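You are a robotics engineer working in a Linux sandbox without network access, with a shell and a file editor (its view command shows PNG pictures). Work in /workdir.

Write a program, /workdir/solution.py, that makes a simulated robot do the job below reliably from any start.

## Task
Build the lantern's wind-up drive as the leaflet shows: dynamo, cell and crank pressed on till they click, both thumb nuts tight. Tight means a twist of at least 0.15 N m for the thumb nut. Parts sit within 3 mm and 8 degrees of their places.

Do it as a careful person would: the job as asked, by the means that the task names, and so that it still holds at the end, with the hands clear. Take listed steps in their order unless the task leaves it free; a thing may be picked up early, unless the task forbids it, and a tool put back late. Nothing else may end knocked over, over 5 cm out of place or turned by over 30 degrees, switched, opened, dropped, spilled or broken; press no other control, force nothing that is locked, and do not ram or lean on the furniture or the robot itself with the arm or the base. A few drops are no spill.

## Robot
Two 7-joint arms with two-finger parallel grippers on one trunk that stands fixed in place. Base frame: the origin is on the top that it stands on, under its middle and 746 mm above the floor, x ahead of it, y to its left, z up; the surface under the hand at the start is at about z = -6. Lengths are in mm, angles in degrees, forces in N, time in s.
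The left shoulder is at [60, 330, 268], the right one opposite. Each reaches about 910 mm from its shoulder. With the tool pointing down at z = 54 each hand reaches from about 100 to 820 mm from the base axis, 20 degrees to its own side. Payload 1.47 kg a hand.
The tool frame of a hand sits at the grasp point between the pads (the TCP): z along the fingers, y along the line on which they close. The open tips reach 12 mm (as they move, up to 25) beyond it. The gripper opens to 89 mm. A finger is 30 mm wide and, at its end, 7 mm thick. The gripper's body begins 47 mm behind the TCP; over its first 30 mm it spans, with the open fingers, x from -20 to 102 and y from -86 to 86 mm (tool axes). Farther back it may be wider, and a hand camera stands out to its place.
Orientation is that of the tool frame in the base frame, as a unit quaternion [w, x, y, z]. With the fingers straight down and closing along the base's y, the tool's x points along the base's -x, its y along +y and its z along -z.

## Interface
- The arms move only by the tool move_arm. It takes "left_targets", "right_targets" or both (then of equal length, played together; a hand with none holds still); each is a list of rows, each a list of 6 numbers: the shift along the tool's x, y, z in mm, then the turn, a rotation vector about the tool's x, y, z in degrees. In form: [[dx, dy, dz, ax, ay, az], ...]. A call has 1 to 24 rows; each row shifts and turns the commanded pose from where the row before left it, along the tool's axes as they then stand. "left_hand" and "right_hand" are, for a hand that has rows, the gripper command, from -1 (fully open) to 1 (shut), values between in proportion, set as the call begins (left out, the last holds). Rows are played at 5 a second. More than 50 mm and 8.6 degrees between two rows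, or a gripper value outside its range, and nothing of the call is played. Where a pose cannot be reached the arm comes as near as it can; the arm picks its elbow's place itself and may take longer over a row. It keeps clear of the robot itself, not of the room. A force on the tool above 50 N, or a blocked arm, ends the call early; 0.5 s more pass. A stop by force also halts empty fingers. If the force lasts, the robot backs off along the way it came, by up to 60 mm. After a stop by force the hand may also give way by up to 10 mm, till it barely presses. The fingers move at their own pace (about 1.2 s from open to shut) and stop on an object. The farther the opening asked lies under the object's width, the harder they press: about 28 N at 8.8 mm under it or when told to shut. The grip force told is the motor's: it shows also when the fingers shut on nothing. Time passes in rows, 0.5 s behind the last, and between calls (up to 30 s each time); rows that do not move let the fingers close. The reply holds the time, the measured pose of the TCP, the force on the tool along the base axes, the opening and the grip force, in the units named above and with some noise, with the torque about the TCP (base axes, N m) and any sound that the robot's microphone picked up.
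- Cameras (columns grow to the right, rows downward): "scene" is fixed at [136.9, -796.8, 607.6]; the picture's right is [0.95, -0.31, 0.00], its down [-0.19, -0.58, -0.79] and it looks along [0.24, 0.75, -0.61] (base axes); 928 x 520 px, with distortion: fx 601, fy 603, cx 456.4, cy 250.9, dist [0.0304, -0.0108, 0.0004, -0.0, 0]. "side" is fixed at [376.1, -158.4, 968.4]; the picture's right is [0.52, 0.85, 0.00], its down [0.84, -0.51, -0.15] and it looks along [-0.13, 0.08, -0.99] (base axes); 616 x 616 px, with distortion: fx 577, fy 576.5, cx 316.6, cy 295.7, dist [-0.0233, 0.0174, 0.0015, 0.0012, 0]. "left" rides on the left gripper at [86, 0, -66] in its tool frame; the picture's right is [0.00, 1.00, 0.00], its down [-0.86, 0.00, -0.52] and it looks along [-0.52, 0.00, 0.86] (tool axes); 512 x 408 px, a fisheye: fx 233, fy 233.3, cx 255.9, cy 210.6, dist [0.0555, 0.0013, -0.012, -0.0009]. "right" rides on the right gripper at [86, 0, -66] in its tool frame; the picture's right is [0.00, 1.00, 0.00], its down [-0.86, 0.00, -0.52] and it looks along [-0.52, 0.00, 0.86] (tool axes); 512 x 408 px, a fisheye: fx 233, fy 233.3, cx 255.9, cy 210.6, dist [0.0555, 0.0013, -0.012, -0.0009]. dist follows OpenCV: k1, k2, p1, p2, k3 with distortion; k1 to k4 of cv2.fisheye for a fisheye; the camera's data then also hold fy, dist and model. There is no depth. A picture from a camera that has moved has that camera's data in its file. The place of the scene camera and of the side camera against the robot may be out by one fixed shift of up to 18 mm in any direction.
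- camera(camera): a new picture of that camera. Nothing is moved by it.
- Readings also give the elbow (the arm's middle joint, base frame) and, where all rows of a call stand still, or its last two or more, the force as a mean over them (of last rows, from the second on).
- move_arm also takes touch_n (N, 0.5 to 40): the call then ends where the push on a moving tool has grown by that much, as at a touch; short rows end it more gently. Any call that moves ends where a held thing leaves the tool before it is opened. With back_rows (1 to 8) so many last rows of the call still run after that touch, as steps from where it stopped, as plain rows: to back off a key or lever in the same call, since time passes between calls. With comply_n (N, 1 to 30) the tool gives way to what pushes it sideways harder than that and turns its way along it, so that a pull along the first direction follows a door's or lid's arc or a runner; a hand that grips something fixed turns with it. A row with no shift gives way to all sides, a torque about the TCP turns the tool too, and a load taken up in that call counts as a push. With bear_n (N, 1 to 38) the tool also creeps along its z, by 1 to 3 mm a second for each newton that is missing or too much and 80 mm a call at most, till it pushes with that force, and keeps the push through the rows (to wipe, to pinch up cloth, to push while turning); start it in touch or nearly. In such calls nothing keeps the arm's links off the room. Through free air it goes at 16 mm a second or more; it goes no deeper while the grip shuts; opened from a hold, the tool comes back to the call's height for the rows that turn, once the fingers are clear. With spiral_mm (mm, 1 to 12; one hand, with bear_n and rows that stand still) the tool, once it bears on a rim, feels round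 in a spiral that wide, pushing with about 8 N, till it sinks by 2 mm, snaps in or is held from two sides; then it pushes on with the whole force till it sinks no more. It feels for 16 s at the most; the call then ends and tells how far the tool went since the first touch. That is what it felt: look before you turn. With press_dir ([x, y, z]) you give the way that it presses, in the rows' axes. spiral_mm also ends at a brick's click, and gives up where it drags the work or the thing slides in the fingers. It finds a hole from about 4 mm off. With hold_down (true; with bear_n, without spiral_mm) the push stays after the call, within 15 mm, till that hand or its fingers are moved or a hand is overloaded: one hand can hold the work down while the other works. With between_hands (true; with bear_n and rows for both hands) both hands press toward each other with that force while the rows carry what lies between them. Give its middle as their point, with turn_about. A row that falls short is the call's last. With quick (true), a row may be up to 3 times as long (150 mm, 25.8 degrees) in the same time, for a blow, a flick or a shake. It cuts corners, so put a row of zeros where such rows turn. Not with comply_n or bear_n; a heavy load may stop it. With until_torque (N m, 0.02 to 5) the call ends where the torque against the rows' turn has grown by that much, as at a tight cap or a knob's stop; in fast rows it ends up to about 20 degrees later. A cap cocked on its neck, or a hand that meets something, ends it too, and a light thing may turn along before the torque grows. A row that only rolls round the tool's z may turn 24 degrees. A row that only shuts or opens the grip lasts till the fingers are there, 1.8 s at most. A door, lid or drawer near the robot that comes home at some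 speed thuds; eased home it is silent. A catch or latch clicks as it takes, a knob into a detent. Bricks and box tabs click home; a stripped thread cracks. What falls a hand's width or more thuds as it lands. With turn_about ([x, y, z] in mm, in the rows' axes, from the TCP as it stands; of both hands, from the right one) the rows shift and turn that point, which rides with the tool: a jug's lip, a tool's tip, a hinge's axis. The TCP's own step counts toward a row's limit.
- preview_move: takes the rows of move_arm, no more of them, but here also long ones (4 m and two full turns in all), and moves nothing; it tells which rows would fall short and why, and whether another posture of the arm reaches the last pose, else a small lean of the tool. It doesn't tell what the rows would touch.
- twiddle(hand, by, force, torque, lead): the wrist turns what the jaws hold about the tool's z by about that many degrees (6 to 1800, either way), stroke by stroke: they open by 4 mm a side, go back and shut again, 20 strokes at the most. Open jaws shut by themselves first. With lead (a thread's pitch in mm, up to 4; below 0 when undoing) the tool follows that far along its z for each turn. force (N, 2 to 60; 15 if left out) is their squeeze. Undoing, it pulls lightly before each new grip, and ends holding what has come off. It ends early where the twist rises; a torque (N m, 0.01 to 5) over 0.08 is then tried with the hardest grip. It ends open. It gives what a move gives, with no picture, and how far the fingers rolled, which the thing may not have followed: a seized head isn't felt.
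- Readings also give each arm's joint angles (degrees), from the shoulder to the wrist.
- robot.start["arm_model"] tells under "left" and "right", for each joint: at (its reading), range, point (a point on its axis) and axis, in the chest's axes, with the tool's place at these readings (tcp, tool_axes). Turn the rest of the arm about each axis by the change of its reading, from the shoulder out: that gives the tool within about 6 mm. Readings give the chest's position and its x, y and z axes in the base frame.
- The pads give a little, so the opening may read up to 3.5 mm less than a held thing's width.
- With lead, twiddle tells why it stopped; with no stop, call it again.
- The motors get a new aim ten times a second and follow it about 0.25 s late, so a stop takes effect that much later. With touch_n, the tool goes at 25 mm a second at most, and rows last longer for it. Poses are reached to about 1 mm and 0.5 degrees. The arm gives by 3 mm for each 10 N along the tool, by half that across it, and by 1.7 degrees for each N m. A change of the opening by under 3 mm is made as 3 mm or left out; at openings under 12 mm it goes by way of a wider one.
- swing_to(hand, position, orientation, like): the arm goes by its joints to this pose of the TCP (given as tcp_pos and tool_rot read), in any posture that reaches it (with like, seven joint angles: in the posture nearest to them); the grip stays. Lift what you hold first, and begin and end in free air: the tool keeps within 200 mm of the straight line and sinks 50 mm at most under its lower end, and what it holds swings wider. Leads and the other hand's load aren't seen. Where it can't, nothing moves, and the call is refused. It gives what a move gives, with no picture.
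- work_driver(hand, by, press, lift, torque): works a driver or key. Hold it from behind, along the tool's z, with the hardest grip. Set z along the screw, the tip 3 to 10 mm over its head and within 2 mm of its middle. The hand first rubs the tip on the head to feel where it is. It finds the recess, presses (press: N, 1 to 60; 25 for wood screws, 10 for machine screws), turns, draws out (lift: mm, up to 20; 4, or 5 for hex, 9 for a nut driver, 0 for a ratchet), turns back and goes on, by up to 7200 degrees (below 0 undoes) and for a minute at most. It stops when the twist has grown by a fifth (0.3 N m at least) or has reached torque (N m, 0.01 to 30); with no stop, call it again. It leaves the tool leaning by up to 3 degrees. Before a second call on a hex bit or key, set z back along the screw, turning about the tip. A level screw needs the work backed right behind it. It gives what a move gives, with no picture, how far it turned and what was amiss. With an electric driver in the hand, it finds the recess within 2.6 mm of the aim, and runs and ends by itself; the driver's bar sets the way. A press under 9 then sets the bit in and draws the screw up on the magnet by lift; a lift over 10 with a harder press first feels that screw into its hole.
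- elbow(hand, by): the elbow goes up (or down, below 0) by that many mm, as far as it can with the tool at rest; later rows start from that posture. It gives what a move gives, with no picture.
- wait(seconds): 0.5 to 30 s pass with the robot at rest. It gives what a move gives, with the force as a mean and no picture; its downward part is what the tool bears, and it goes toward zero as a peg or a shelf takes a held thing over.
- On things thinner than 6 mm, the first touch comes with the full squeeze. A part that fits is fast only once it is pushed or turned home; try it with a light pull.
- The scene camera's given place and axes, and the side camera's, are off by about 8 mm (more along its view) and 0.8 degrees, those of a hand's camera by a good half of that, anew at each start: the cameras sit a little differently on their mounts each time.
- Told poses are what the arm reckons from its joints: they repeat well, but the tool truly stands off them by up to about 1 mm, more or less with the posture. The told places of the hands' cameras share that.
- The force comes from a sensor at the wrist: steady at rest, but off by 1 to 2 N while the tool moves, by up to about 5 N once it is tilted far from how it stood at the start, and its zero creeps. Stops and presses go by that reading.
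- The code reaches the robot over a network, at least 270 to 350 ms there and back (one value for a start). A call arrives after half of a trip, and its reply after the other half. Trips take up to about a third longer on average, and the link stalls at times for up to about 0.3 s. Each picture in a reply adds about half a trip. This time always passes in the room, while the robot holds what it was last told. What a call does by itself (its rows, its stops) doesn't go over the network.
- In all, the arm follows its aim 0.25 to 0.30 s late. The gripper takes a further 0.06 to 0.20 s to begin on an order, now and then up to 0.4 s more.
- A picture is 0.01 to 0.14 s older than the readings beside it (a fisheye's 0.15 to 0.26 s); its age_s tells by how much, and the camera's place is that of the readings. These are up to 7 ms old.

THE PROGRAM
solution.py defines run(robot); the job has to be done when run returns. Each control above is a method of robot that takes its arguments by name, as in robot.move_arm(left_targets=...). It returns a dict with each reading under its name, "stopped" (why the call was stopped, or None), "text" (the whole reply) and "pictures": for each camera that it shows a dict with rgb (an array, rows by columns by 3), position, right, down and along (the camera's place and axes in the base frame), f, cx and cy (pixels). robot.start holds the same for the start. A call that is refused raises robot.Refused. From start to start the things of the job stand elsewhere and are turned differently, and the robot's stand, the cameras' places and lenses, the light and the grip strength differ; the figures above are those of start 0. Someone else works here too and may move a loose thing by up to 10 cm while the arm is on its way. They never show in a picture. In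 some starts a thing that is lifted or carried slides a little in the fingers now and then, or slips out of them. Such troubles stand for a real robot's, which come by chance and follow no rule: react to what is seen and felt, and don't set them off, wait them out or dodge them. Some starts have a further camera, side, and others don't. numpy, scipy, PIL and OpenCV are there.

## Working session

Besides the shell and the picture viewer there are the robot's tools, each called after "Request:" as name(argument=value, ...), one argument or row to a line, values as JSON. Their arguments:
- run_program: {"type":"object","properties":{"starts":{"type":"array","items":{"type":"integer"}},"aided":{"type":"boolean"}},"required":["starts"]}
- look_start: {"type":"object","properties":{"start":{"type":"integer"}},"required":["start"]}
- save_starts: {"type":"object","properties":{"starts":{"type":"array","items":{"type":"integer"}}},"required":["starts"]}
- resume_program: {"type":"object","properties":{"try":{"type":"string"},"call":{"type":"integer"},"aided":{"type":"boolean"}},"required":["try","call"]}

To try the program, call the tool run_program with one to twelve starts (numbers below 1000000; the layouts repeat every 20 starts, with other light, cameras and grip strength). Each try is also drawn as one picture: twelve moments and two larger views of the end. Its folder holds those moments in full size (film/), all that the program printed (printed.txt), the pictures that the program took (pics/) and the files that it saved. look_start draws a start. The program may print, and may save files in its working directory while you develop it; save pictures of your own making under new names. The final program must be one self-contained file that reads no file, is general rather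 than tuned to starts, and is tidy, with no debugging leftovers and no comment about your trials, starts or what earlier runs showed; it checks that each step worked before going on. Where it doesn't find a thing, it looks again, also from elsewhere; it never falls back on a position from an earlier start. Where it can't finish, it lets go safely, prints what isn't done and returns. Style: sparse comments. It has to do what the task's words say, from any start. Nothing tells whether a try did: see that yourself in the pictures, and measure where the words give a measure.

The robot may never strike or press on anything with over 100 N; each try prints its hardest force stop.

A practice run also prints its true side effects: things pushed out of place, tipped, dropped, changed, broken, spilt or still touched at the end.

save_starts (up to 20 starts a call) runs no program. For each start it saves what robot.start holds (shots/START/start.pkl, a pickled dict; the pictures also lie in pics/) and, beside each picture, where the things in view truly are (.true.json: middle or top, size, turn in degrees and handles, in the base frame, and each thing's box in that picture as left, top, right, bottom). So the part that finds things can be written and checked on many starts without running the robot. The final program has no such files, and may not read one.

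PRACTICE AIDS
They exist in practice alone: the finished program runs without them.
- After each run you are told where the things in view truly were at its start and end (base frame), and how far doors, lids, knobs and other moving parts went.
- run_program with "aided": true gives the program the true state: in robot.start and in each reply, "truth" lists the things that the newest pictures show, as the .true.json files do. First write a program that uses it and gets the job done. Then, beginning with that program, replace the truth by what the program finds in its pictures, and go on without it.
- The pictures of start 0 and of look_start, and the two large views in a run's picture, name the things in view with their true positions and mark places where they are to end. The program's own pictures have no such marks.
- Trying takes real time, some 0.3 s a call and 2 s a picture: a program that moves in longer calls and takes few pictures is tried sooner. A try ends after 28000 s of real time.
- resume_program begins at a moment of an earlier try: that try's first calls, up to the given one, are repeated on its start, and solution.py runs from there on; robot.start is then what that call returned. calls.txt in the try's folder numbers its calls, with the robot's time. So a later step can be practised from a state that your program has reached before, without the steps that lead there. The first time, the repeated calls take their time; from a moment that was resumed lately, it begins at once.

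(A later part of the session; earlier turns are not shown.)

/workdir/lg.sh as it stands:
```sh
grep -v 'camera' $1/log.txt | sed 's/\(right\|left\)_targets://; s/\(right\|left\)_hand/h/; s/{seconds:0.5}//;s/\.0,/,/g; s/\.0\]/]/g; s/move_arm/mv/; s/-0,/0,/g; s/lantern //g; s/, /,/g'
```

```bash
cd /workdir && ls runs && sh lg.sh runs/007_start3 | grep '##\|REFUSED\|click\|twiddle' | cut -c1-260
```

```text
002_start0
003_start0
004_start0
005_start0
005_start14
005_start2
006_start13
006_start17
006_start18
006_start19
006_start4
006_start9
007_start0
007_start18
007_start3
007_start9
## @13 calib left [363.04,-86.21,5.58] -92.36 [-1.33,-0.39,-4.69] [0.49,0.55,0.63,0.60,0.46]
## @30 level left True 0.40 -1.34
## @47 calib right [362.65,-85.92,5.67] -92.00 [-1.04,0.09,-1.37] [0.44,0.51,0.57,0.54,0.49]
## @65 level right True -0.10 -1.03
## @66 board [0.59,0.03,0.00]
## @66 identify yellow gear 0.73 [[339.75,154.42,13.29],0.68]
## @66 identify blue gear 0.77 [[246.15,197.67,10.24],13.32]
## @66 identify white gear 0.84 [[491.32,-346.07,24.95],0.37]
## @66 identify cell 0.65 [[420.86,194.91,4.65],91.90]
## @66 identify thumb nut 0.77 [[266.28,28.82,10.14],1.63]
## @66 identify thumb nut 0.68 [[220.76,-315.02,11.97],2.66]
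## @66 identify dynamo 0.27 [[175.54,-80.63,20.76],2.35]
## @66 identify crank 0.54 [[328.19,-318.54,13.88],93.68]
## @75 inspect dynamo 0.36 [177.41,-80.58,19.56] 3.09 [1.86,0.05,-1.20] -1.80
## @75 plan dynamo right True 0.00 0.05 1.94 0.00 0.00 0.00
## @80 pregrasp dynamo 157 0.38 [0.06,-0.08,-0.00]
## @87 load [-0.09,0.30,-0.00,0.00] [127,0.28] [126,0.32]
## @87 frame 1327 0.51 [1.57,0.10,-0.00] 0.48
## @90 aimed [-0.86,1.20,8.52] [0.12,-0.22,0.12]
## @91 entry [-0.03,-0.73,4.93] [-0.01,0.34,-0.40]
## @92 spiral [0.53,-0.13,0.52] [0.17,-0.11,-1.27]
## @93 pressed [-0.14,0.29,-4.08] [-0.04,-0.02,-0.61]
## @94 eased [-0.12,-0.15,-3.88] [0.11,0.04,-0.25]
## @97 frame 1501 0.51 [0.45,-0.67,0.00] 0.34
## @97 seated [119,0.37]
## @106 inspect cell 0.81 [419.78,194.85,4.43] 90.41 [-1.08,-0.06,0.19] 0.16
## @106 plan cell left False 1.49 0.93 0.29 33.00 57.00 0.00
## @111 pregrasp cell 148 0.50 [0.57,0.65,-0.00]
## @128 inspect cell 0.78 [452.29,124.58,20.10] 2.22 [0.05,0.15,-2.58] -1.47
## @128 plan cell left True 0.00 0.00 0.09 0.00 0.00 0.00
## @132 pregrasp cell 148 0.64 [-0.05,0.46,0.00]
## @140 load [0.01,-0.02,0.00,0.00] [104,0.46] [103,0.46]
## @140 frame 1495 0.54 [-0.76,0.82,-0.00] -0.69
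## @143 aimed [-0.15,-0.51,11.16] [0.12,-0.03,-0.07]
## @144 entry [-0.38,0.18,7.56] [0.00,-0.03,-0.07]
## @145 down [-0.39,0.78,-0.04] [0.12,-0.15,-0.07]
## @146 pressed [0.43,2.90,-12.04] [0.00,-0.14,-0.07]
## @147 eased [0.34,2.60,-11.84] [0.00,-0.14,0.04]
## @150 frame 1461 0.55 [1.18,0.20,0.00] 0.01
## @150 seated [115,0.45]
## @158 inspect axle 0.53 [227.75,44.54,36.97] 0.04 [-0.38,0.18,-0.27] -0.27
## @158 plan axle left True 0.00 0.00 0.00 0.00 0.00 0.00
## @164 pregrasp axle 70 0.47 [0.93,0.00,-0.00]
## @171 load [-0.00,0.05,0.00,-0.00] [46,0.50] [45,0.51]
## @171 frame 1117 0.55 [-1.38,-0.60,0.00] -0.03
## @174 aimed [0.08,0.45,25.93] [0.08,-0.24,-0.06]
## @175 entry [0.39,-0.04,18.93] [0.01,0.32,0.43]
## @176 down [0.19,0.06,-0.47] [0.09,0.24,0.43]
## @177 pressed [0.97,0.68,-0.27] [-0.08,0.08,0.43]
## @178 eased [0.78,0.38,-0.27] [0.01,0.32,0.43]
## @181 frame 1328 0.50 [0.10,0.31,0.00] 0.08
## @181 seated [66,0.44]
## @187 inspect axle 0.64 [231.03,90.39,37.14] 0.25 [0.98,1.07,-0.10] -0.11
## @187 plan axle left True 0.00 0.00 0.00 0.00 0.00 0.00
## @193 pregrasp axle 70 0.60 [-0.42,-0.83,-0.00]
## @199 load [0.06,0.26,0.00,0.00] [47,0.40] [47,0.50]
## @199 frame 1733 0.45 [0.74,-0.50,0.00] -0.21
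## @202 aimed [-0.32,-0.14,34.90] [0.03,0.16,-0.39]
## @203 entry [-0.04,-0.03,30.00] [-0.11,0.09,0.08]
## @204 down [0.21,0.22,-0.20] [-0.00,0.05,0.08]
## @205 pressed [0.47,0.29,-0.20] [0.03,0.16,0.08]
## @206 eased [0.37,0.29,-0.20] [0.03,0.16,0.08]
## @209 frame 1741 0.47 [-0.00,-0.21,0.00] 0.28
## @209 seated [54,0.49]
## @217 inspect axle 0.50 [232.74,134.92,37.16] 0.15 [0.76,0.64,-0.08] -0.08
## @217 plan axle left True 0.00 0.06 1.20 0.00 0.00 0.00
## @220 pregrasp axle 70 0.62 [0.06,-0.01,0.00]
## @228 load [-0.04,-0.37,-0.00,-0.00] [46,0.32] [49,0.46]
## @228 frame 1725 0.53 [-0.27,-0.03,0.00] -0.15
## @231 aimed [-0.04,-0.40,44.42] [0.26,-0.18,-0.29]
## @232 entry [-0.21,0.40,40.23] [-0.27,0.22,0.22]
## @233 down [0.36,0.09,-0.17] [-0.31,0.33,0.22]
## @234 pressed [0.84,0.50,-0.27] [-0.31,0.33,0.22]
## @235 eased [0.66,0.33,-0.27] [-0.48,0.14,0.22]
## @238 frame 1760 0.51 [-0.34,-0.11,-0.00] -0.14
## @238 seated [40,0.32]
## @245 inspect yellow gear 0.82 [339.97,153.84,12.91] 0.83 [0.22,-0.59,0.02] -1.19
## @245 plan yellow gear left True 0.00 0.28 0.00 0.00 0.00 0.00
## @248 pregrasp yellow gear 232 0.54 [-0.38,-0.51,0.00]
## @254 load [-0.43,0.14,-0.01,-0.01] [194,0.42] [196,0.45]
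## @254 frame 977 0.59 [0.04,0.80,0.00] 0.11
## @257 aimed [0.11,-0.19,44.77] [0.21,0.40,-0.02]
## @258 entry [0.18,0.12,39.17] [0.04,-0.08,-0.02]
## @259 down [0.80,0.57,-0.13] [-0.04,-0.16,-0.18]
## @260 pressed [0.69,0.67,-0.13] [-0.04,-0.16,-0.02]
## @261 eased [0.67,0.43,-0.13] [0.04,-0.08,-0.02]
## @264 frame 1296 0.52 [-0.05,-0.14,0.00] 0.01
## @264 seated [189,0.57]
## @276 inspect blue gear 1.08 [246.23,197.61,10.27] 15.35 [0.08,-0.06,0.03] -1.15
## @276 plan blue gear right True 0.00 0.00 0.00 15.35 0.00 0.00
## @279 pregrasp blue gear 229 0.48 [-0.10,0.22,-0.00]
## @285 load [-0.08,0.13,-0.00,0.00] [194,0.41] [195,0.41]
## @285 frame 785 0.48 [0.52,-0.11,0.00] 0.24
## @288 aimed [-0.13,0.15,35.01] [-0.29,-0.40,-0.28]
## @289 entry [0.06,0.05,31.50] [0.20,0.08,0.21]
## @290 spiral [1.68,-0.71,1.00] [0.21,0.56,0.21]
## @291 down [1.57,-0.52,1.00] [0.21,0.56,0.21]
## @292 pressed [0.85,0.06,0.70] [0.21,0.56,0.21]
## @293 eased [0.86,-0.04,0.80] [0.21,0.56,0.21]
## @296 frame 1144 0.50 [-0.25,0.08,0.00] 0.04
## @296 seated [196,0.53]
## @302 inspect white gear 0.92 [491.41,-346.32,23.10] 1.24 [0.09,-0.25,-1.85] -1.08
## @302 plan white gear right True 0.00 0.00 0.00 0.00 0.00 0.00
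## @308 pregrasp white gear 243 0.56 [0.02,-0.01,0.00]
## @315 load [-0.01,0.41,-0.00,-0.01] [203,0.51] [205,0.57]
## @315 frame 829 0.51 [0.32,-0.80,0.00] -0.31
## @318 aimed [-0.14,-0.61,24.95] [0.29,0.16,0.31]
## @319 entry [0.05,0.20,19.96] [-0.21,-0.31,-0.01]
## @320 down [-0.16,0.40,0.26] [-0.21,-0.31,-0.01]
## @321 pressed [-0.37,0.69,0.16] [-0.21,-0.31,-0.01]
## @322 eased [-0.37,0.69,0.16] [-0.21,-0.31,-0.01]
## @325 frame 1070 0.53 [-0.57,-0.31,0.00] 0.18
## @325 seated [243,0.54]
## @335 inspect top plate 0.51 [222.06,-105.71,19.91] 0.82 [0.35,-0.21,0.77] 11.81
## @335 plan top plate right True 0.00 0.00 0.00 0.00 0.00 0.00
## @338 pregrasp top plate 395 0.80 [0.32,0.65,0.00]
## @345 load [0.06,0.30,-0.01,-0.03] [343,0.60] [343,0.70]
## @345 frame 469 0.52 [0.45,1.37,0.00] 0.16
## @348 aimed [-0.17,0.31,16.38] [0.21,-0.17,-0.10]
## @349 entry [-0.34,-0.60,12.18] [0.21,-0.17,-0.10]
## @350 down [-0.64,0.43,0.88] [0.12,-0.25,-0.10]
## @351 pressed [-0.95,0.72,0.88] [0.12,-0.25,-0.10]
## @352 eased [-0.98,0.65,0.88] [0.20,-0.33,-0.10]
## @355 frame 593 0.46 [-0.05,0.15,0.00] 0.10
## @355 seated [314,0.68]
## @362 inspect thumb nut 1.17 [266.63,29.81,10.19] 3.18 [0.35,0.99,0.05] -0.61
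## @362 plan thumb nut right True 0.00 0.00 1.39 0.00 0.00 0.00
## @365 pregrasp thumb nut 102 0.52 [-0.28,-0.53,-0.00]
## @372 load [0.14,0.03,0.00,0.00] [70,0.58] [70,0.58]
## @372 frame 1050 0.57 [-0.11,-0.32,-0.00] -0.24
## @375 aimed [-0.64,-0.43,11.25] [-0.23,0.10,-0.20]
## @376 entry [-0.12,0.29,6.25] [0.11,0.09,0.37]
377 r twiddle {by:1800,force:15,torque:0.06,lead:1.0} t884.6 p[363.7,2,102.8] F[0.6,-0.1,-0.5] M[0.02,0.08,-0.01] o35.6 g0.1  fingers rolled: 1010.0 | strokes: 6
378 r twiddle {by:1800,force:15,torque:0.06,lead:1.0} t951.1 p[363.5,1.8,100.2] F[0.5,0.1,-0.2] M[0,0.07,-0.02] o35.6 g0.0  fingers rolled: 890.0 | strokes: 6
379 r twiddle {by:1800,force:15,torque:0.06,lead:1.0} t987.1 p[364.8,2.1,99.4] F[0.1,-0.2,-0.5] M[0.05,0,-0.02] o35.6 g0.1 the twist at the wrist rose to the torque asked for fingers rolled: 260.0 | strokes: 4 | stopped: the twist at the wrist rose to the torq
## @379 run down [0.85,-0.50,0.65] [-0.55,-1.04,-123.74]
## @382 frame 881 0.51 [1.29,-0.41,0.00] 0.42
## @382 seated [75,0.53]
## @396 inspect thumb nut 1.03 [220.43,-314.84,8.50] 3.59 [-0.33,0.19,-3.07] -1.98
## @396 plan thumb nut left True 0.00 0.14 1.39 0.00 0.00 0.00
400 swing_to REFUSED it found no way there; nothing moved {'position': [220.4,-314.8,50.6],'like': [76,49.9,0,72.6,0,57.4,76]}
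## @400 TROUBLE the left arm cannot swing there: it found no way there; nothing moved
402 swing_to REFUSED it found no way there; nothing moved {'position': [216.6,-315.2,97],'like': [76.4,46.3,0,71.1,0,62.6,76.6]}
## @410 inspect thumb nut 1.01 [220.31,-314.53,8.93] 3.58 [-0.12,0.30,0.44] -1.54
## @410 plan thumb nut left True 0.00 0.14 1.39 0.00 0.00 0.00
413 swing_to REFUSED it found no way there; nothing moved {'position': [220.3,-314.5,51.1],'like': [76,49.8,0,72.8,0,57.4,76.1]}
## @413 TROUBLE the left arm cannot swing there: it found no way there; nothing moved
415 swing_to REFUSED it found no way there; nothing moved {'position': [216.5,-314.5,97.5],'like': [76.4,46.1,0,71.4,0,62.5,76.4]}
## @423 inspect thumb nut 1.01 [220.44,-314.54,8.53] 1.62 [0.14,-0.01,-0.40] -1.55
## @423 plan thumb nut left True 0.00 0.14 1.39 0.00 0.00 0.00
426 swing_to REFUSED it found no way there; nothing moved {'position': [220.4,-314.5,50.7],'like': [76,49.8,0,72.8,0,57.4,76]}
## @426 TROUBLE the left arm cannot swing there: it found no way there; nothing moved
428 swing_to REFUSED it found no way there; nothing moved {'position': [216.6,-314.4,97],'like': [76.3,46.1,0,71.5,0,62.5,76.2]}
## @436 inspect thumb nut 1.01 [220.17,-314.44,9.07] 3.91 [-0.27,0.10,0.54] -1.48
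## @436 plan thumb nut left True 0.00 0.15 1.39 0.00 0.00 0.00
439 swing_to REFUSED it found no way there; nothing moved {'position': [220.2,-314.4,51.2],'like': [76,49.8,0,72.8,0,57.4,76.2]}
## @439 TROUBLE the left arm cannot swing there: it found no way there; nothing moved
441 swing_to REFUSED it found no way there; nothing moved {'position': [216.3,-314.4,97.6],'like': [76.4,46,0,71.4,0,62.5,76.4]}
## @449 inspect thumb nut 1.02 [220.68,-313.63,8.95] 2.27 [0.51,0.81,-0.11] -1.25
## @449 plan thumb nut left True 0.00 0.13 1.39 0.00 0.00 0.00
452 swing_to REFUSED it found no way there; nothing moved {'position': [220.7,-313.6,51.1],'like': [76,49.6,0,73.1,0,57.3,76]}
## @452 TROUBLE the left arm cannot swing there: it found no way there; nothing moved
```

```bash
cd /workdir && sh lg.sh runs/007_start3 | awk '($1>=24 && $1<=31) || ($1>=81 && $1<=97) || ($1>=141 && $1<=149) || ($1>=376 && $1<=402) || ($1>=286 && $1<=293)' | cut -c1-330; ls runs/007_start3 | head -8; grep -i -c click runs/007_*/log.txt; tail -30 runs/007_start3/printed.txt
```

```text
25 l mv {[0,0,0,0,0,0],h:1.0} t50.9 p[191,19.5,236.5] F[-0.3,-0.1,0.2] M[0.02,-0.06,-0.01] o0.0 g22.2  
26 l mv {[79.4,-43.3,72.4,-0.1,0.1,-102.5]} t56.1 p[260.1,-52.7,164.3] F[-0.3,-0.1,0] M[0.01,-0.05,0] o0.0 g23.0  
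27 l mv {[40.1,64.5,120.3,0,0.2,-107.6]} t61.2 p[331.6,-95.7,43.3] F[0,0.1,0] M[-0.02,-0.01,0] o0.0 g21.9  
28 l wait  t62.6 p[331.5,-95.6,43.5] F[0,0.1,0] M[-0.01,-0.01,0] o0.0 g23.0  
29 l mv {touch_n:3,[0,0,12,0,0,0]} t67.5 p[331.4,-95.4,34.6] F[-0.1,-0.1,0.7] M[0.02,-0.01,0] o0.0 g22.6 stopped in row 19 (left hand): the force on the tool changed by as much as was asked; the commanded pose now lies on the row's line,as far along as the tool got stopped in row 19 (left hand): the force on the tool changed by 
30 l wait  t68.9 p[331.4,-95.4,34.6] F[-0.2,0,0.4] M[0.03,-0.01,0] o0.0 g22.8  
31 l mv {[0.1,0.1,-40,0,0,0]} t70.7 p[331.1,-95,74.3] F[-0.2,-0.1,-0.2] M[0.01,-0.04,-0.01] o0.0 g22.4  
81 r mv {[0.1,0.8,7.9,0,-0.2,-0.2]} t225.9 p[177.4,-81.2,64.6] F[0.4,0.1,-0.1] M[-0.02,0.07,0] o42.1 g0.1  
82 r mv {touch_n:5,[0,-0.6,25.2,0,0.3,0.3]} t228.0 p[177.4,-81.1,39.3] F[0.2,0.3,0] M[-0.03,0.04,0] o42.1 g0.0  
83 r mv {[0,0,0,0,0,0],h:1.0} t229.9 p[177.5,-81,39.6] F[0,0.1,0.4] M[-0.03,0.02,0] o28.1 g27.5  
84 r mv {[141.1,-136.9,-75,0,0.3,32]} t233.0 p[365,-31.8,114.8] F[0.7,0.3,-0.6] M[-0.05,0.09,0] o28.1 g28.1  
85 r mv {[-0.2,0,51.9,0,0,0]} t234.2 p[364.2,-32.2,63.3] F[0.4,0.3,-0.8] M[-0.04,0.06,0] o27.5 g27.8  
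86 r wait  t235.6 p[364.3,-32.1,63.1] F[0.3,0.3,-0.7] M[-0.04,0.04,0.01] o27.5 g27.8  
88 r mv {touch_n:5,[0.4,0.1,2.4,-0.3,-0.3,-0.7]} t237.3 p[364.5,-31.9,60.1] F[0.3,0,-0.9] M[0,0.06,-0.01] o27.5 g27.3  
89 r mv {touch_n:5,[0.4,0.4,2.9,0.3,0.2,0.1]} t238.5 p[364.2,-32.9,57.8] F[0.1,0.4,-0.8] M[-0.06,0.03,-0.01] o27.5 g27.7  
90 r mv {touch_n:5,[-0.1,-0.5,3.1,0,-0.2,0.1]} t239.6 p[365.6,-31.7,55.2] F[0.3,0.2,-0.9] M[-0.03,0.05,0] o27.5 g28.0  
91 r mv {touch_n:3.5,[-0.2,1.3,5.5,-0.2,-0.1,0.1]} t241.9 p[364,-32.4,51.6] F[0.4,0.1,0] M[0,0,-0.01] o27.5 g28.2 stopped in row 6 (right hand): the force on the tool changed by as much as was asked; the commanded pose now lies on the row's line,as far along as the tool got stopped in row 6 (right hand): the force on the tool ch
92 r mv {bear_n:8,spiral_mm:2,[0,0,0,0,0,0]} t259.8 p[364.3,-33.1,47.2] F[4.4,-2.3,6.9] M[-0.12,-0.11,0.02] o27.5 g28.2  the right tool went since the first touch: [-0.1,-0.8,0]
93 r mv {bear_n:38,[0,0,0,0,0,0]} t263.1 p[364.8,-32.3,42.6] F[-5.4,-10.4,36.1] M[-0.33,0.29,-0.09] o27.5 g27.8  heard: snap
94 r mv {[0,0,-10.8,0,0,0]} t264.3 p[364.4,-32.4,42.8] F[1.2,-2.9,13.9] M[-0.16,0.12,-0.06] o27.5 g28.1  heard: pop
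95 r mv {[0,0,0,0,0,0],h:0.17} t266.7 p[364,-32.7,42.7] F[0.6,0.3,-0.3] M[-0.04,0.09,0] o36.7 g0.0  heard: snap
96 r mv {[0.1,0,-36,0,0,0]} t268.2 p[360.8,-32.8,72.4] F[0,0.2,-0.5] M[-0.03,0.01,-0.01] o36.7 g0.0  
141 l mv {touch_n:5,[-1.7,1.2,1.9,0.1,0,0.7]} t366.6 p[330.4,-26.4,75] F[-0.4,-0.2,-0.3] M[0.03,-0.08,0.01] o18.1 g28.4  
142 l mv {touch_n:5,[-0.3,0.3,3,0,0,-0.1]} t367.8 p[331.6,-26.2,73] F[-0.5,-0.2,-0.3] M[0.03,-0.1,0.01] o18.1 g27.7  
143 l mv {touch_n:5,[0.9,0.1,3.5,0,0.1,-0.1]} t369.0 p[330.2,-26,68.7] F[-0.6,0.1,0] M[-0.01,-0.12,0.01] o18.1 g28.2  
144 l mv {touch_n:3.5,[-0.5,-0.1,4.2,0.1,0,-0.1]} t370.9 p[330.9,-25.7,65.1] F[-0.2,0,0.2] M[0,-0.06,0.01] o18.1 g27.1  
145 l mv {touch_n:6,[0,0,8.6,0,0,0]} t372.6 p[331.4,-25.8,57.5] F[-0.5,0.1,2.5] M[0.05,-0.07,0.01] o18.1 g27.7  
146 l mv {bear_n:38,[0,0,0,0,0,0]} t375.9 p[333.5,-26.6,45.5] F[-5.5,12.6,37.3] M[0.4,0.16,-0.04] o18.1 g28.2  heard: snap
147 l mv {[-0.1,0,-11.2,0,0,0]} t377.1 p[333.2,-26.5,45.7] F[1.8,3.2,11.6] M[0.12,-0.14,-0.04] o18.1 g27.9  
148 l mv {[0,0,0,0,0,0],h:0.39} t378.8 p[333,-26.4,45.4] F[-0.2,-0.1,0.3] M[0.02,-0.06,0.01] o26.5 g0.1  
149 l mv {[-0.2,0,-40,0,0,0]} t380.6 p[331.4,-25.3,79.6] F[-0.5,0.2,0] M[-0.02,-0.11,0.01] o26.5 g0.1  
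286 r mv {touch_n:5,[-1.1,-1.2,2.8,-0.4,0.3,-0.4]} t654.9 p[361.3,-97.6,110.8] F[0.2,-0.2,-0.9] M[0.03,0.02,-0.03] o49.1 g27.0  
287 r mv {touch_n:5,[0.3,0.7,4.6,0.3,-0.1,0.2]} t656.0 p[362.1,-97.2,105.7] F[0.1,0,-0.6] M[0.01,0.01,-0.02] o49.1 g26.7  
288 r mv {touch_n:5,[-0.2,-0.1,2,-0.2,-0.2,0.2]} t657.1 p[362,-97.1,103.7] F[0,-0.3,-0.6] M[0.06,-0.02,-0.01] o49.1 g26.6  
289 r mv {touch_n:3.5,[-0.2,0,5,0.4,0.3,-0.3]} t659.3 p[362.1,-97.5,100.2] F[-0.3,-0.9,1.7] M[-0.07,0.05,-0.03] o49.1 g26.8  
290 r mv {bear_n:8,spiral_mm:2,[0,0,0,0,0,0]} t664.4 p[361.5,-99.1,69.7] F[0.2,0,0.6] M[0,0.02,-0.01] o49.1 g27.1 stopped in row 4 (right hand): it sank and bears again,or is held from two sides; the commanded pose is now the measured one the right tool went since the first touch: [-0.8,-1.4,-23.5] | stopped in row 4 (right hand
291 r mv {touch_n:6,[0,0,2,0,0,0]} t665.5 p[361.7,-99,69.7] F[-1.2,-1,4.5] M[-0.02,0.06,-0.02] o49.1 g27.0  
292 r mv {bear_n:8,[0,0,0,0,0,0]} t668.9 p[362.3,-98.3,69.4] F[-0.8,-2.1,6.6] M[-0.05,0.09,-0.01] o49.1 g26.6  
293 r mv {[0,0,-2,0,0,0]} t670.0 p[362.2,-98.3,69.5] F[-0.4,-0.7,2.6] M[0,0.1,-0.02] o49.1 g27.1  
376 r mv {touch_n:3.5,[-0.4,-0.7,4.7,-0.2,-0.1,-0.2]} t824.8 p[365.7,2.5,105] F[-0.2,1.2,-1.4] M[-0.07,-0.03,-0.03] o23.5 g28.2  
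377 r twiddle {by:1800,force:15,torque:0.06,lead:1.0} t884.6 p[363.7,2,102.8] F[0.6,-0.1,-0.5] M[0.02,0.08,-0.01] o35.6 g0.1  fingers rolled: 1010.0 | strokes: 6
378 r twiddle {by:1800,force:15,torque:0.06,lead:1.0} t951.1 p[363.5,1.8,100.2] F[0.5,0.1,-0.2] M[0,0.07,-0.02] o35.6 g0.0  fingers rolled: 890.0 | strokes: 6
379 r twiddle {by:1800,force:15,torque:0.06,lead:1.0} t987.1 p[364.8,2.1,99.4] F[0.1,-0.2,-0.5] M[0.05,0,-0.02] o35.6 g0.1 the twist at the wrist rose to the torque asked for fingers rolled: 260.0 | strokes: 4 | stopped: the twist at the wrist rose to the torque asked for
380 r mv {[0,0,0,0,0,0],h:0.27} t988.8 p[364.8,2.1,99.3] F[0,-0.2,-0.4] M[0.05,-0.01,-0.02] o32.4 g0.0  
381 r mv {[-0.3,0.4,-40,0,0,0]} t990.5 p[364.7,2.1,140.1] F[0.1,0.3,-0.4] M[-0.02,-0.01,-0.01] o32.4 g0.1  
383 r mv {[-132.7,222,-42.9,-1.9,-2.3,3.8]} t996.7 p[460,-236.3,192.5] F[0.3,0.3,-0.4] M[-0.04,0.03,-0.02] o32.4 g0.1  
384 r mv {[-361.5,93.7,-57.3,2.8,2.5,5.6]} t1000.4 p[289.8,-560.3,269.2] F[0.6,0.4,-0.3] M[0,0.06,-0.02] o32.4 g0.0  
385 r swing_to {} t1002.1 p[289.8,-560,269.7] F[0.2,0.2,-0.4] M[-0.01,0.02,-0.01] o32.4 g0.1 q[-42,-30,-2,138,-1,72,-89]  
386 l mv {[409.8,-5.2,36.2,0.5,-0.5,13.8]} t1006.5 p[541.4,246.9,231.2] F[-0.1,-1,0.2] M[0.15,-0.06,0.02] o58.1 g0.0  
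387 l mv {[246.8,190.4,65.4,0.1,0.3,8.2]} t1010.7 p[485.7,-56.5,163.6] F[0.2,-1.3,0.3] M[0.18,-0.02,0.02] o58.1 g0.0  
388 l mv {[135.3,320.1,95.6,-0.4,0.3,8.1]} t1014.8 p[229.3,-287.2,66.2] F[0.1,-0.5,0.4] M[0.09,-0.03,0.01] o58.1 g0.0  
389 l swing_to {} t1016.8 p[231,-286.3,65.4] F[0,-0.8,0] M[0.13,-0.06,0.02] o58.1 g0.2 q[74,43,1,82,-1,55,0]  
391 l mv {[-63.5,-16.3,0.1,0,-0.1,-29.9]} t1020.0 p[214.8,-222.7,65] F[0.1,-0.8,0.2] M[0.13,-0.03,0.02] o58.1 g0.1  
393 l mv {[22.8,-7.7,-0.3,0.1,0.1,57.8]} t1024.5 p[230.3,-242.5,64.7] F[0.3,-0.8,0] M[0.13,0.01,0.02] o58.1 g0.0  
394 l mv {[1.7,-24.8,0.4,-0.1,0.1,62.3]} t1028.1 p[249,-261.3,64.5] F[0.1,-0.7,0.1] M[0.11,-0.03,0.02] o58.1 g0.1  
395 l swing_to {} t1029.5 p[249.4,-261.5,65] F[0,-0.7,0] M[0.11,-0.04,0.01] o58.1 g0.0 q[70,40,3,88,-2,52,-92]  
397 l mv {[0,0,0,0,0,0],h:0.16} t1035.2 p[249.1,-261.4,64.6] F[0,-0.7,0] M[0.1,-0.04,0.01] o37.3 g0.1  
398 l mv {[26.8,-5.8,6.7,0.1,0.1,-82.8]} t1039.8 p[236.3,-288.9,57.7] F[0.1,-0.5,0.1] M[0.08,-0.03,0.01] o37.3 g0.0  
399 l mv {[5.3,26.6,7.5,0.1,0,-82.5]} t1044.2 p[221.3,-314.4,50.7] F[0,-1,-0.2] M[0.14,-0.05,0.02] o37.3 g0.1  
400 swing_to REFUSED it found no way there; nothing moved {'position': [220.4,-314.8,50.6],'like': [76,49.9,0,72.6,0,57.4,76]}
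401 l mv {[-3.7,0.1,-46.4,0,0,-0.2]} t1048.0 p[216.6,-314.9,97.1] F[-0.1,-0.5,-0.2] M[0.07,-0.06,0.01] o37.3 g0.0  
402 swing_to REFUSED it found no way there; nothing moved {'position': [216.6,-315.2,97],'like': [76.4,46.3,0,71.1,0,62.6,76.6]}
calls.txt
film
film.png
k0004.pkl
k0006.pkl
k0009.pkl
k0011.pkl
k0013.pkl
runs/007_start0/log.txt:0
runs/007_start18/log.txt:0
runs/007_start3/log.txt:0
runs/007_start9/log.txt:0
the left arm cannot swing there: it found no way there; nothing moved
the left arm cannot swing there: it found no way there; nothing moved
the left arm cannot swing there: it found no way there; nothing moved
the left arm cannot swing there: it found no way there; nothing moved
the left arm cannot swing there: it found no way there; nothing moved
Not done: the thumb nut could not be fitted
calls 452 cpu 134 clock 1174.4
```

```bash
cd /workdir && for s in 0 9 18; do echo == $s; sh lg.sh runs/007_start$s | grep '##\|REFUSED\|heard\|twiddle' | grep -v 'frame \|load\|seated\|pregrasp\|eased' | cut -c1-200; done
```

```text
== 0
## @15 calib left [391.49,-151.06,4.59] -86.38 [0.23,1.82,-5.49] [0.44,0.48,0.56,0.56,0.48]
## @28 level left True 0.30 -1.45
## @44 calib right [391.06,-149.98,4.04] -86.37 [-3.65,4.67,-9.03] [0.47,0.54,0.58,0.55,0.52]
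## @62 level right True -0.20 -1.10
## @63 board [-0.25,1.24,-0.00]
## @63 identify yellow gear 0.66 [[392.27,126.59,8.80],13.62]
## @63 identify blue gear 0.99 [[446.22,27.29,11.83],1.06]
## @63 identify white gear 0.75 [[215.46,-392.55,21.85],0.32]
## @63 identify cell 0.54 [[291.97,124.93,1.60],89.88]
## @63 identify thumb nut 0.85 [[282.83,-36.11,8.22],5.50]
## @63 identify thumb nut 0.82 [[207.80,-329.75,8.68],5.18]
## @63 identify dynamo 0.23 [[487.25,-85.16,19.41],3.20]
## @63 identify crank 0.59 [[474.31,-364.53,11.70],92.38]
## @70 inspect dynamo 0.45 [486.65,-86.97,18.12] 2.69 [-0.60,-1.81,-1.29] -1.45
## @70 plan dynamo right True 0.00 0.00 1.94 0.00 0.00 0.00
## @84 aimed [0.17,-0.21,8.78] [0.08,0.22,-0.11]
## @85 entry [0.65,0.03,4.28] [-0.02,0.26,0.00]
## @86 spiral [0.77,0.92,0.58] [0.35,-0.37,0.00]
87 r mv {bear_n:38,[0,0,0,0,0,0]} t235.2 p[389.3,-95,40.7] F[-8.5,-4,37] M[-0.44,0.43,-0.01] o28.1 g28.2  heard: snap
## @87 pressed [0.36,1.68,-4.12] [-0.04,-0.11,0.11]
## @101 inspect cell 0.79 [293.61,123.47,1.91] 88.83 [1.64,-1.46,0.11] -1.56
## @101 plan cell left False 2.01 0.04 0.05 20.00 20.00 90.00
## @121 inspect cell 0.75 [343.13,17.30,11.45] 91.27 [1.69,-2.08,-2.25] -0.98
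## @121 plan cell left False 1.49 1.30 0.38 33.00 57.00 0.00
## @142 inspect cell 0.65 [341.51,20.12,20.54] 1.09 [0.38,-0.05,-0.56] 0.23
## @142 plan cell left True 0.00 0.00 0.11 0.00 0.00 0.00
## @154 aimed [0.54,-0.23,12.19] [-0.11,-0.14,0.12]
## @155 entry [-0.40,0.43,6.19] [0.12,-0.01,-0.11]
## @156 down [0.09,0.30,1.59] [0.12,-0.01,0.00]
157 l mv {bear_n:38,[0,0,0,0,0,0]} t378.7 p[357.3,-94,44.1] F[-8.3,14.4,38.1] M[0.51,0.17,0] o17.6 g28.9  heard: snap
## @157 pressed [0.87,3.24,-10.91] [0.12,-0.24,0.00]
## @167 inspect axle 0.45 [244.59,-34.34,35.55] 0.65 [0.22,-0.23,-0.59] -0.62
## @167 plan axle left True 0.00 0.00 0.00 0.00 0.00 0.00
## @182 aimed [0.01,0.33,25.31] [0.16,0.01,-0.11]
## @183 entry [-0.43,-0.25,19.91] [0.24,-0.06,-0.10]
## @184 down [0.27,-0.29,-0.19] [0.16,0.01,-0.11]
## @185 pressed [0.69,-0.01,-0.19] [-0.09,0.09,-0.11]
## @198 inspect axle 0.32 [241.51,10.46,35.63] 0.53 [0.10,-0.33,-0.51] -0.53
## @198 plan axle left True 0.00 0.00 0.00 0.00 0.00 0.00
## @211 aimed [0.52,0.43,35.10] [-0.07,-0.16,-0.14]
## @212 entry [-0.54,-0.51,30.10] [-0.07,-0.16,-0.14]
## @213 down [-0.32,-0.12,-0.11] [0.02,-0.24,-0.14]
## @214 pressed [0.19,0.05,-0.10] [-0.07,-0.16,-0.14]
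## @228 inspect axle 0.42 [238.84,55.06,35.53] 0.36 [0.38,-0.64,-0.61] -0.63
## @228 plan axle left True 0.00 0.00 1.20 0.00 0.00 0.00
## @241 aimed [0.49,0.29,45.69] [-0.18,-0.14,0.29]
## @242 entry [0.27,0.21,39.69] [-0.09,-0.07,-0.21]
## @243 down [0.77,0.07,-0.51] [-0.18,-0.14,-0.21]
## @244 pressed [1.29,0.23,-0.51] [-0.27,-0.22,-0.29]
## @254 inspect yellow gear 0.95 [392.59,126.46,7.79] 14.30 [0.33,-0.12,-1.21] -1.73
## @254 plan yellow gear left True 1.20 0.84 0.00 14.30 0.00 0.00
## @269 aimed [1.58,0.23,45.68] [-0.47,-0.19,0.07]
## @270 entry [-0.33,-0.11,39.77] [0.16,0.15,0.07]
## @271 down [-0.70,-0.15,-0.03] [0.08,0.07,0.07]
## @272 pressed [-0.49,-0.03,-0.13] [0.08,0.23,0.07]
## @284 inspect blue gear 1.05 [446.74,26.04,12.56] 2.83 [0.53,-1.25,0.53] -1.31
## @284 plan blue gear left True 0.00 0.00 0.00 0.00 0.00 0.00
## @299 aimed [0.15,0.76,35.41] [-0.05,-0.08,-0.08]
## @300 entry [0.57,-0.67,29.41] [-0.05,-0.08,-0.08]
## @301 down [0.82,-0.28,0.81] [0.12,-0.07,0.40]
## @302 pressed [1.03,-0.16,0.71] [-0.12,-0.16,0.40]
## @306 TROUBLE no way to take hold of the white gear
## @306 TROUBLE no way to take hold of the white gear
## @306 TROUBLE no way to take hold of the white gear
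## @306 TROUBLE no way to take hold of the white gear
## @306 TROUBLE no way to take hold of the white gear
== 9
## @14 calib left [367.85,-60.38,3.28] -83.55 [2.46,1.25,-14.42] [0.41,0.49,0.49,0.50,0.42]
## @29 level left True 0.20 -1.34
## @45 calib right [367.69,-59.10,2.13] -83.42 [-3.11,-2.92,-0.03] [0.38,0.48,0.48,0.37,0.42]
## @62 level right True 0.30 -0.49
## @63 board [0.12,1.16,-0.00]
## @63 identify yellow gear 0.83 [[151.90,93.73,10.50],0.65]
## @63 identify blue gear 0.93 [[284.03,199.44,7.97],19.31]
## @63 identify white gear 0.70 [[254.18,-342.08,18.95],19.18]
## @63 identify cell 0.57 [[191.37,-104.17,12.08],98.68]
## @63 identify thumb nut 0.66 [[472.61,-161.68,7.99],7.23]
## @63 identify thumb nut 0.85 [[457.66,-336.02,-2.28],9.11]
## @63 identify dynamo 0.23 [[277.06,-1.62,18.43],1.74]
## @63 identify crank 0.43 [[394.21,-292.77,9.53],87.87]
## @69 inspect dynamo 0.41 [276.29,-2.22,17.80] 1.18 [-0.77,-0.60,-0.63] -0.12
## @69 plan dynamo right True 0.00 0.00 1.79 0.00 0.00 0.00
## @85 aimed [0.25,0.07,7.65] [0.25,0.07,-0.07]
## @86 entry [0.17,0.28,6.25] [0.25,0.07,-0.07]
## @87 spiral [1.21,-1.70,1.36] [-0.16,0.02,0.99]
## @88 down [0.82,-1.58,1.26] [-0.31,0.20,0.42]
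89 r mv {bear_n:38,[0,0,0,0,0,0]} t227.3 p[362.5,-3.6,39.8] F[-7.5,-8.4,37.3] M[-0.23,0.22,-0.04] o28.0 g27.9  heard: snap
## @89 pressed [-0.32,-0.14,-4.14] [-0.32,0.04,0.34]
## @102 inspect cell 0.88 [189.52,-104.00,8.89] 90.55 [-1.86,0.17,-3.19] -1.91
## @102 plan cell right False 1.68 2.16 0.59 20.00 61.63 8.37
## @123 inspect cell 0.76 [431.20,-228.34,18.90] 1.38 [2.41,-2.26,-1.21] 0.05
## @123 plan cell right True 0.00 0.00 0.11 0.00 0.00 0.00
## @137 aimed [-1.24,-0.16,12.26] [0.10,0.23,-0.23]
## @138 entry [0.42,0.66,10.26] [-0.22,-0.24,0.34]
139 r mv {bear_n:8,spiral_mm:2,[0,0,0,0,0,0]} t351.2 p[324.8,-5.9,54.1] F[0,0.5,1.1] M[-0.08,0.03,0] o18.0 g27.5 stopped in row 4 (right hand): it sank and bears again,or is held from two sides; the c
## @139 spiral [0.71,-2.59,-0.04] [0.11,0.00,-0.01]
## @140 pressed [-0.09,1.30,-11.44] [0.12,-0.22,-0.12]
141 r mv {[0.1,0,-11.2,0,0,0]} t355.5 p[328,-4.8,42.8] F[2.3,-1.5,10.5] M[-0.12,0.05,0.04] o18.0 g28.2  heard: pop
142 r mv {[0,0,0,0,0,0],h:0.39} t357.2 p[327.5,-5.3,43] F[0.4,-0.2,0] M[0,0.06,0] o26.4 g0.0  heard: snap
## @157 inspect axle 0.38 [214.53,48.23,34.90] 0.33 [-0.60,-0.34,-0.04] -0.06
## @157 plan axle left True 0.00 0.00 0.00 0.00 0.00 0.00
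## @172 aimed [0.33,-0.39,24.96] [0.03,0.13,-0.11]
## @173 entry [-0.39,0.30,23.06] [0.03,0.13,0.46]
## @174 spiral [0.24,0.91,0.06] [0.22,-0.34,0.46]
## @175 pressed [0.63,0.92,0.06] [0.23,-0.23,0.46]
## @186 inspect axle 0.34 [210.25,93.84,35.30] 0.53 [0.41,0.58,0.36] 0.34
## @186 plan axle left True 0.00 0.00 0.00 0.00 0.00 0.00
## @203 aimed [-0.56,0.76,35.16] [0.36,-0.04,0.29]
## @204 entry [0.33,0.13,29.66] [-0.33,-0.11,-0.29]
## @205 down [1.08,0.54,0.36] [-0.33,-0.11,-0.18]
## @206 pressed [1.35,0.64,0.37] [-0.45,-0.22,-0.18]
## @217 inspect axle 0.48 [204.69,138.00,34.38] 0.23 [0.14,0.05,-0.56] -0.57
## @217 plan axle left True 0.00 1.56 1.20 0.00 0.00 0.00
## @233 aimed [-0.49,-0.27,44.84] [0.10,0.16,-0.16]
## @234 entry [0.50,-0.39,39.74] [0.10,0.16,-0.16]
## @235 down [0.74,-0.12,-0.56] [0.10,0.16,-0.16]
## @236 pressed [0.97,0.09,-0.66] [0.26,0.13,-0.16]
## @249 inspect yellow gear 1.16 [152.56,94.28,10.37] 0.60 [0.66,0.54,-0.43] -1.20
## @249 plan yellow gear left True 1.20 1.40 0.00 0.00 0.00 0.00
## @263 aimed [-0.17,0.16,43.93] [0.00,-0.13,-0.20]
## @264 entry [-0.11,0.08,40.34] [0.31,0.23,0.31]
## @265 down [-0.35,-0.19,-0.26] [0.31,0.23,0.31]
## @266 pressed [-0.13,-0.02,-0.26] [0.31,0.23,0.31]
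## @283 inspect blue gear 1.12 [285.69,199.59,9.12] 18.62 [1.66,0.15,1.15] -0.51
## @283 plan blue gear right True 0.00 0.06 0.00 18.62 0.00 0.00
## @295 aimed [0.38,0.95,34.86] [-0.02,-0.17,0.18]
## @296 entry [-0.35,-0.04,29.66] [-0.03,-0.00,-0.23]
## @297 down [-0.28,-0.28,0.96] [-0.02,-0.17,-0.23]
## @298 pressed [-0.46,-0.13,0.96] [-0.03,-0.00,-0.23]
## @312 inspect white gear 0.86 [252.81,-342.39,17.91] 17.36 [-1.37,-0.31,-1.03] -0.97
## @312 plan white gear right True 0.00 3.05 0.00 17.36 0.00 0.00
322 swing_to REFUSED it found no way there; nothing moved {'position': [374.5,-103.5,191.6],'like': [35.7,-13.3,0,137.2,0.1,56.1,118.4]}
## @322 TROUBLE the right arm cannot swing there: it found no way there; nothing moved
== 18
## @13 calib left [326.02,-72.53,3.81] -83.58 [2.54,3.62,-9.83] [0.52,0.55,0.66,0.60,0.50]
## @28 level left True -0.10 -1.37
## @45 calib right [325.45,-72.24,3.47] -83.34 [-5.82,0.75,-5.41] [0.45,0.53,0.60,0.54,0.50]
## @64 level right True 0.10 -0.83
## @65 board [0.05,-0.11,0.00]
## @65 identify yellow gear 0.76 [[309.97,97.97,12.49],1.61]
## @65 identify blue gear 0.89 [[397.25,213.48,9.58],15.45]
## @65 identify white gear 0.91 [[412.98,-297.46,22.24],2.88]
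## @65 identify cell 0.58 [[138.74,-180.06,13.07],88.80]
## @65 identify thumb nut 0.77 [[428.18,-72.14,8.72],1.62]
## @65 identify thumb nut 0.81 [[494.95,-323.01,4.14],34.38]
## @65 identify dynamo 0.30 [[314.95,163.43,18.53],1.34]
## @65 identify crank 0.44 [[207.90,-328.30,12.33],89.41]
## @75 inspect dynamo 0.38 [315.33,161.52,17.70] 2.16 [0.38,-1.91,-0.63] -1.25
## @75 plan dynamo left True 0.00 0.10 1.79 0.00 0.00 0.00
## @91 aimed [-0.55,0.34,7.86] [-0.02,0.10,0.24]
## @92 entry [0.14,0.26,4.26] [-0.02,0.10,0.31]
## @93 spiral [1.45,0.20,0.66] [-0.35,0.13,-0.50]
94 l mv {bear_n:38,[0,0,0,0,0,0]} t256.2 p[321.1,-19.9,40.1] F[-12,8,36.9] M[0.23,0.35,-0.08] o28.1 g27.9  heard: snap
## @94 pressed [2.27,0.75,-5.04] [-0.59,0.07,-0.50]
## @106 inspect cell 0.84 [139.23,-180.30,9.39] 89.82 [0.49,-0.24,-3.48] -2.05
## @106 plan cell left False 2.52 2.09 0.65 33.00 57.00 0.00
## @108 TROUBLE the left arm fell short
```

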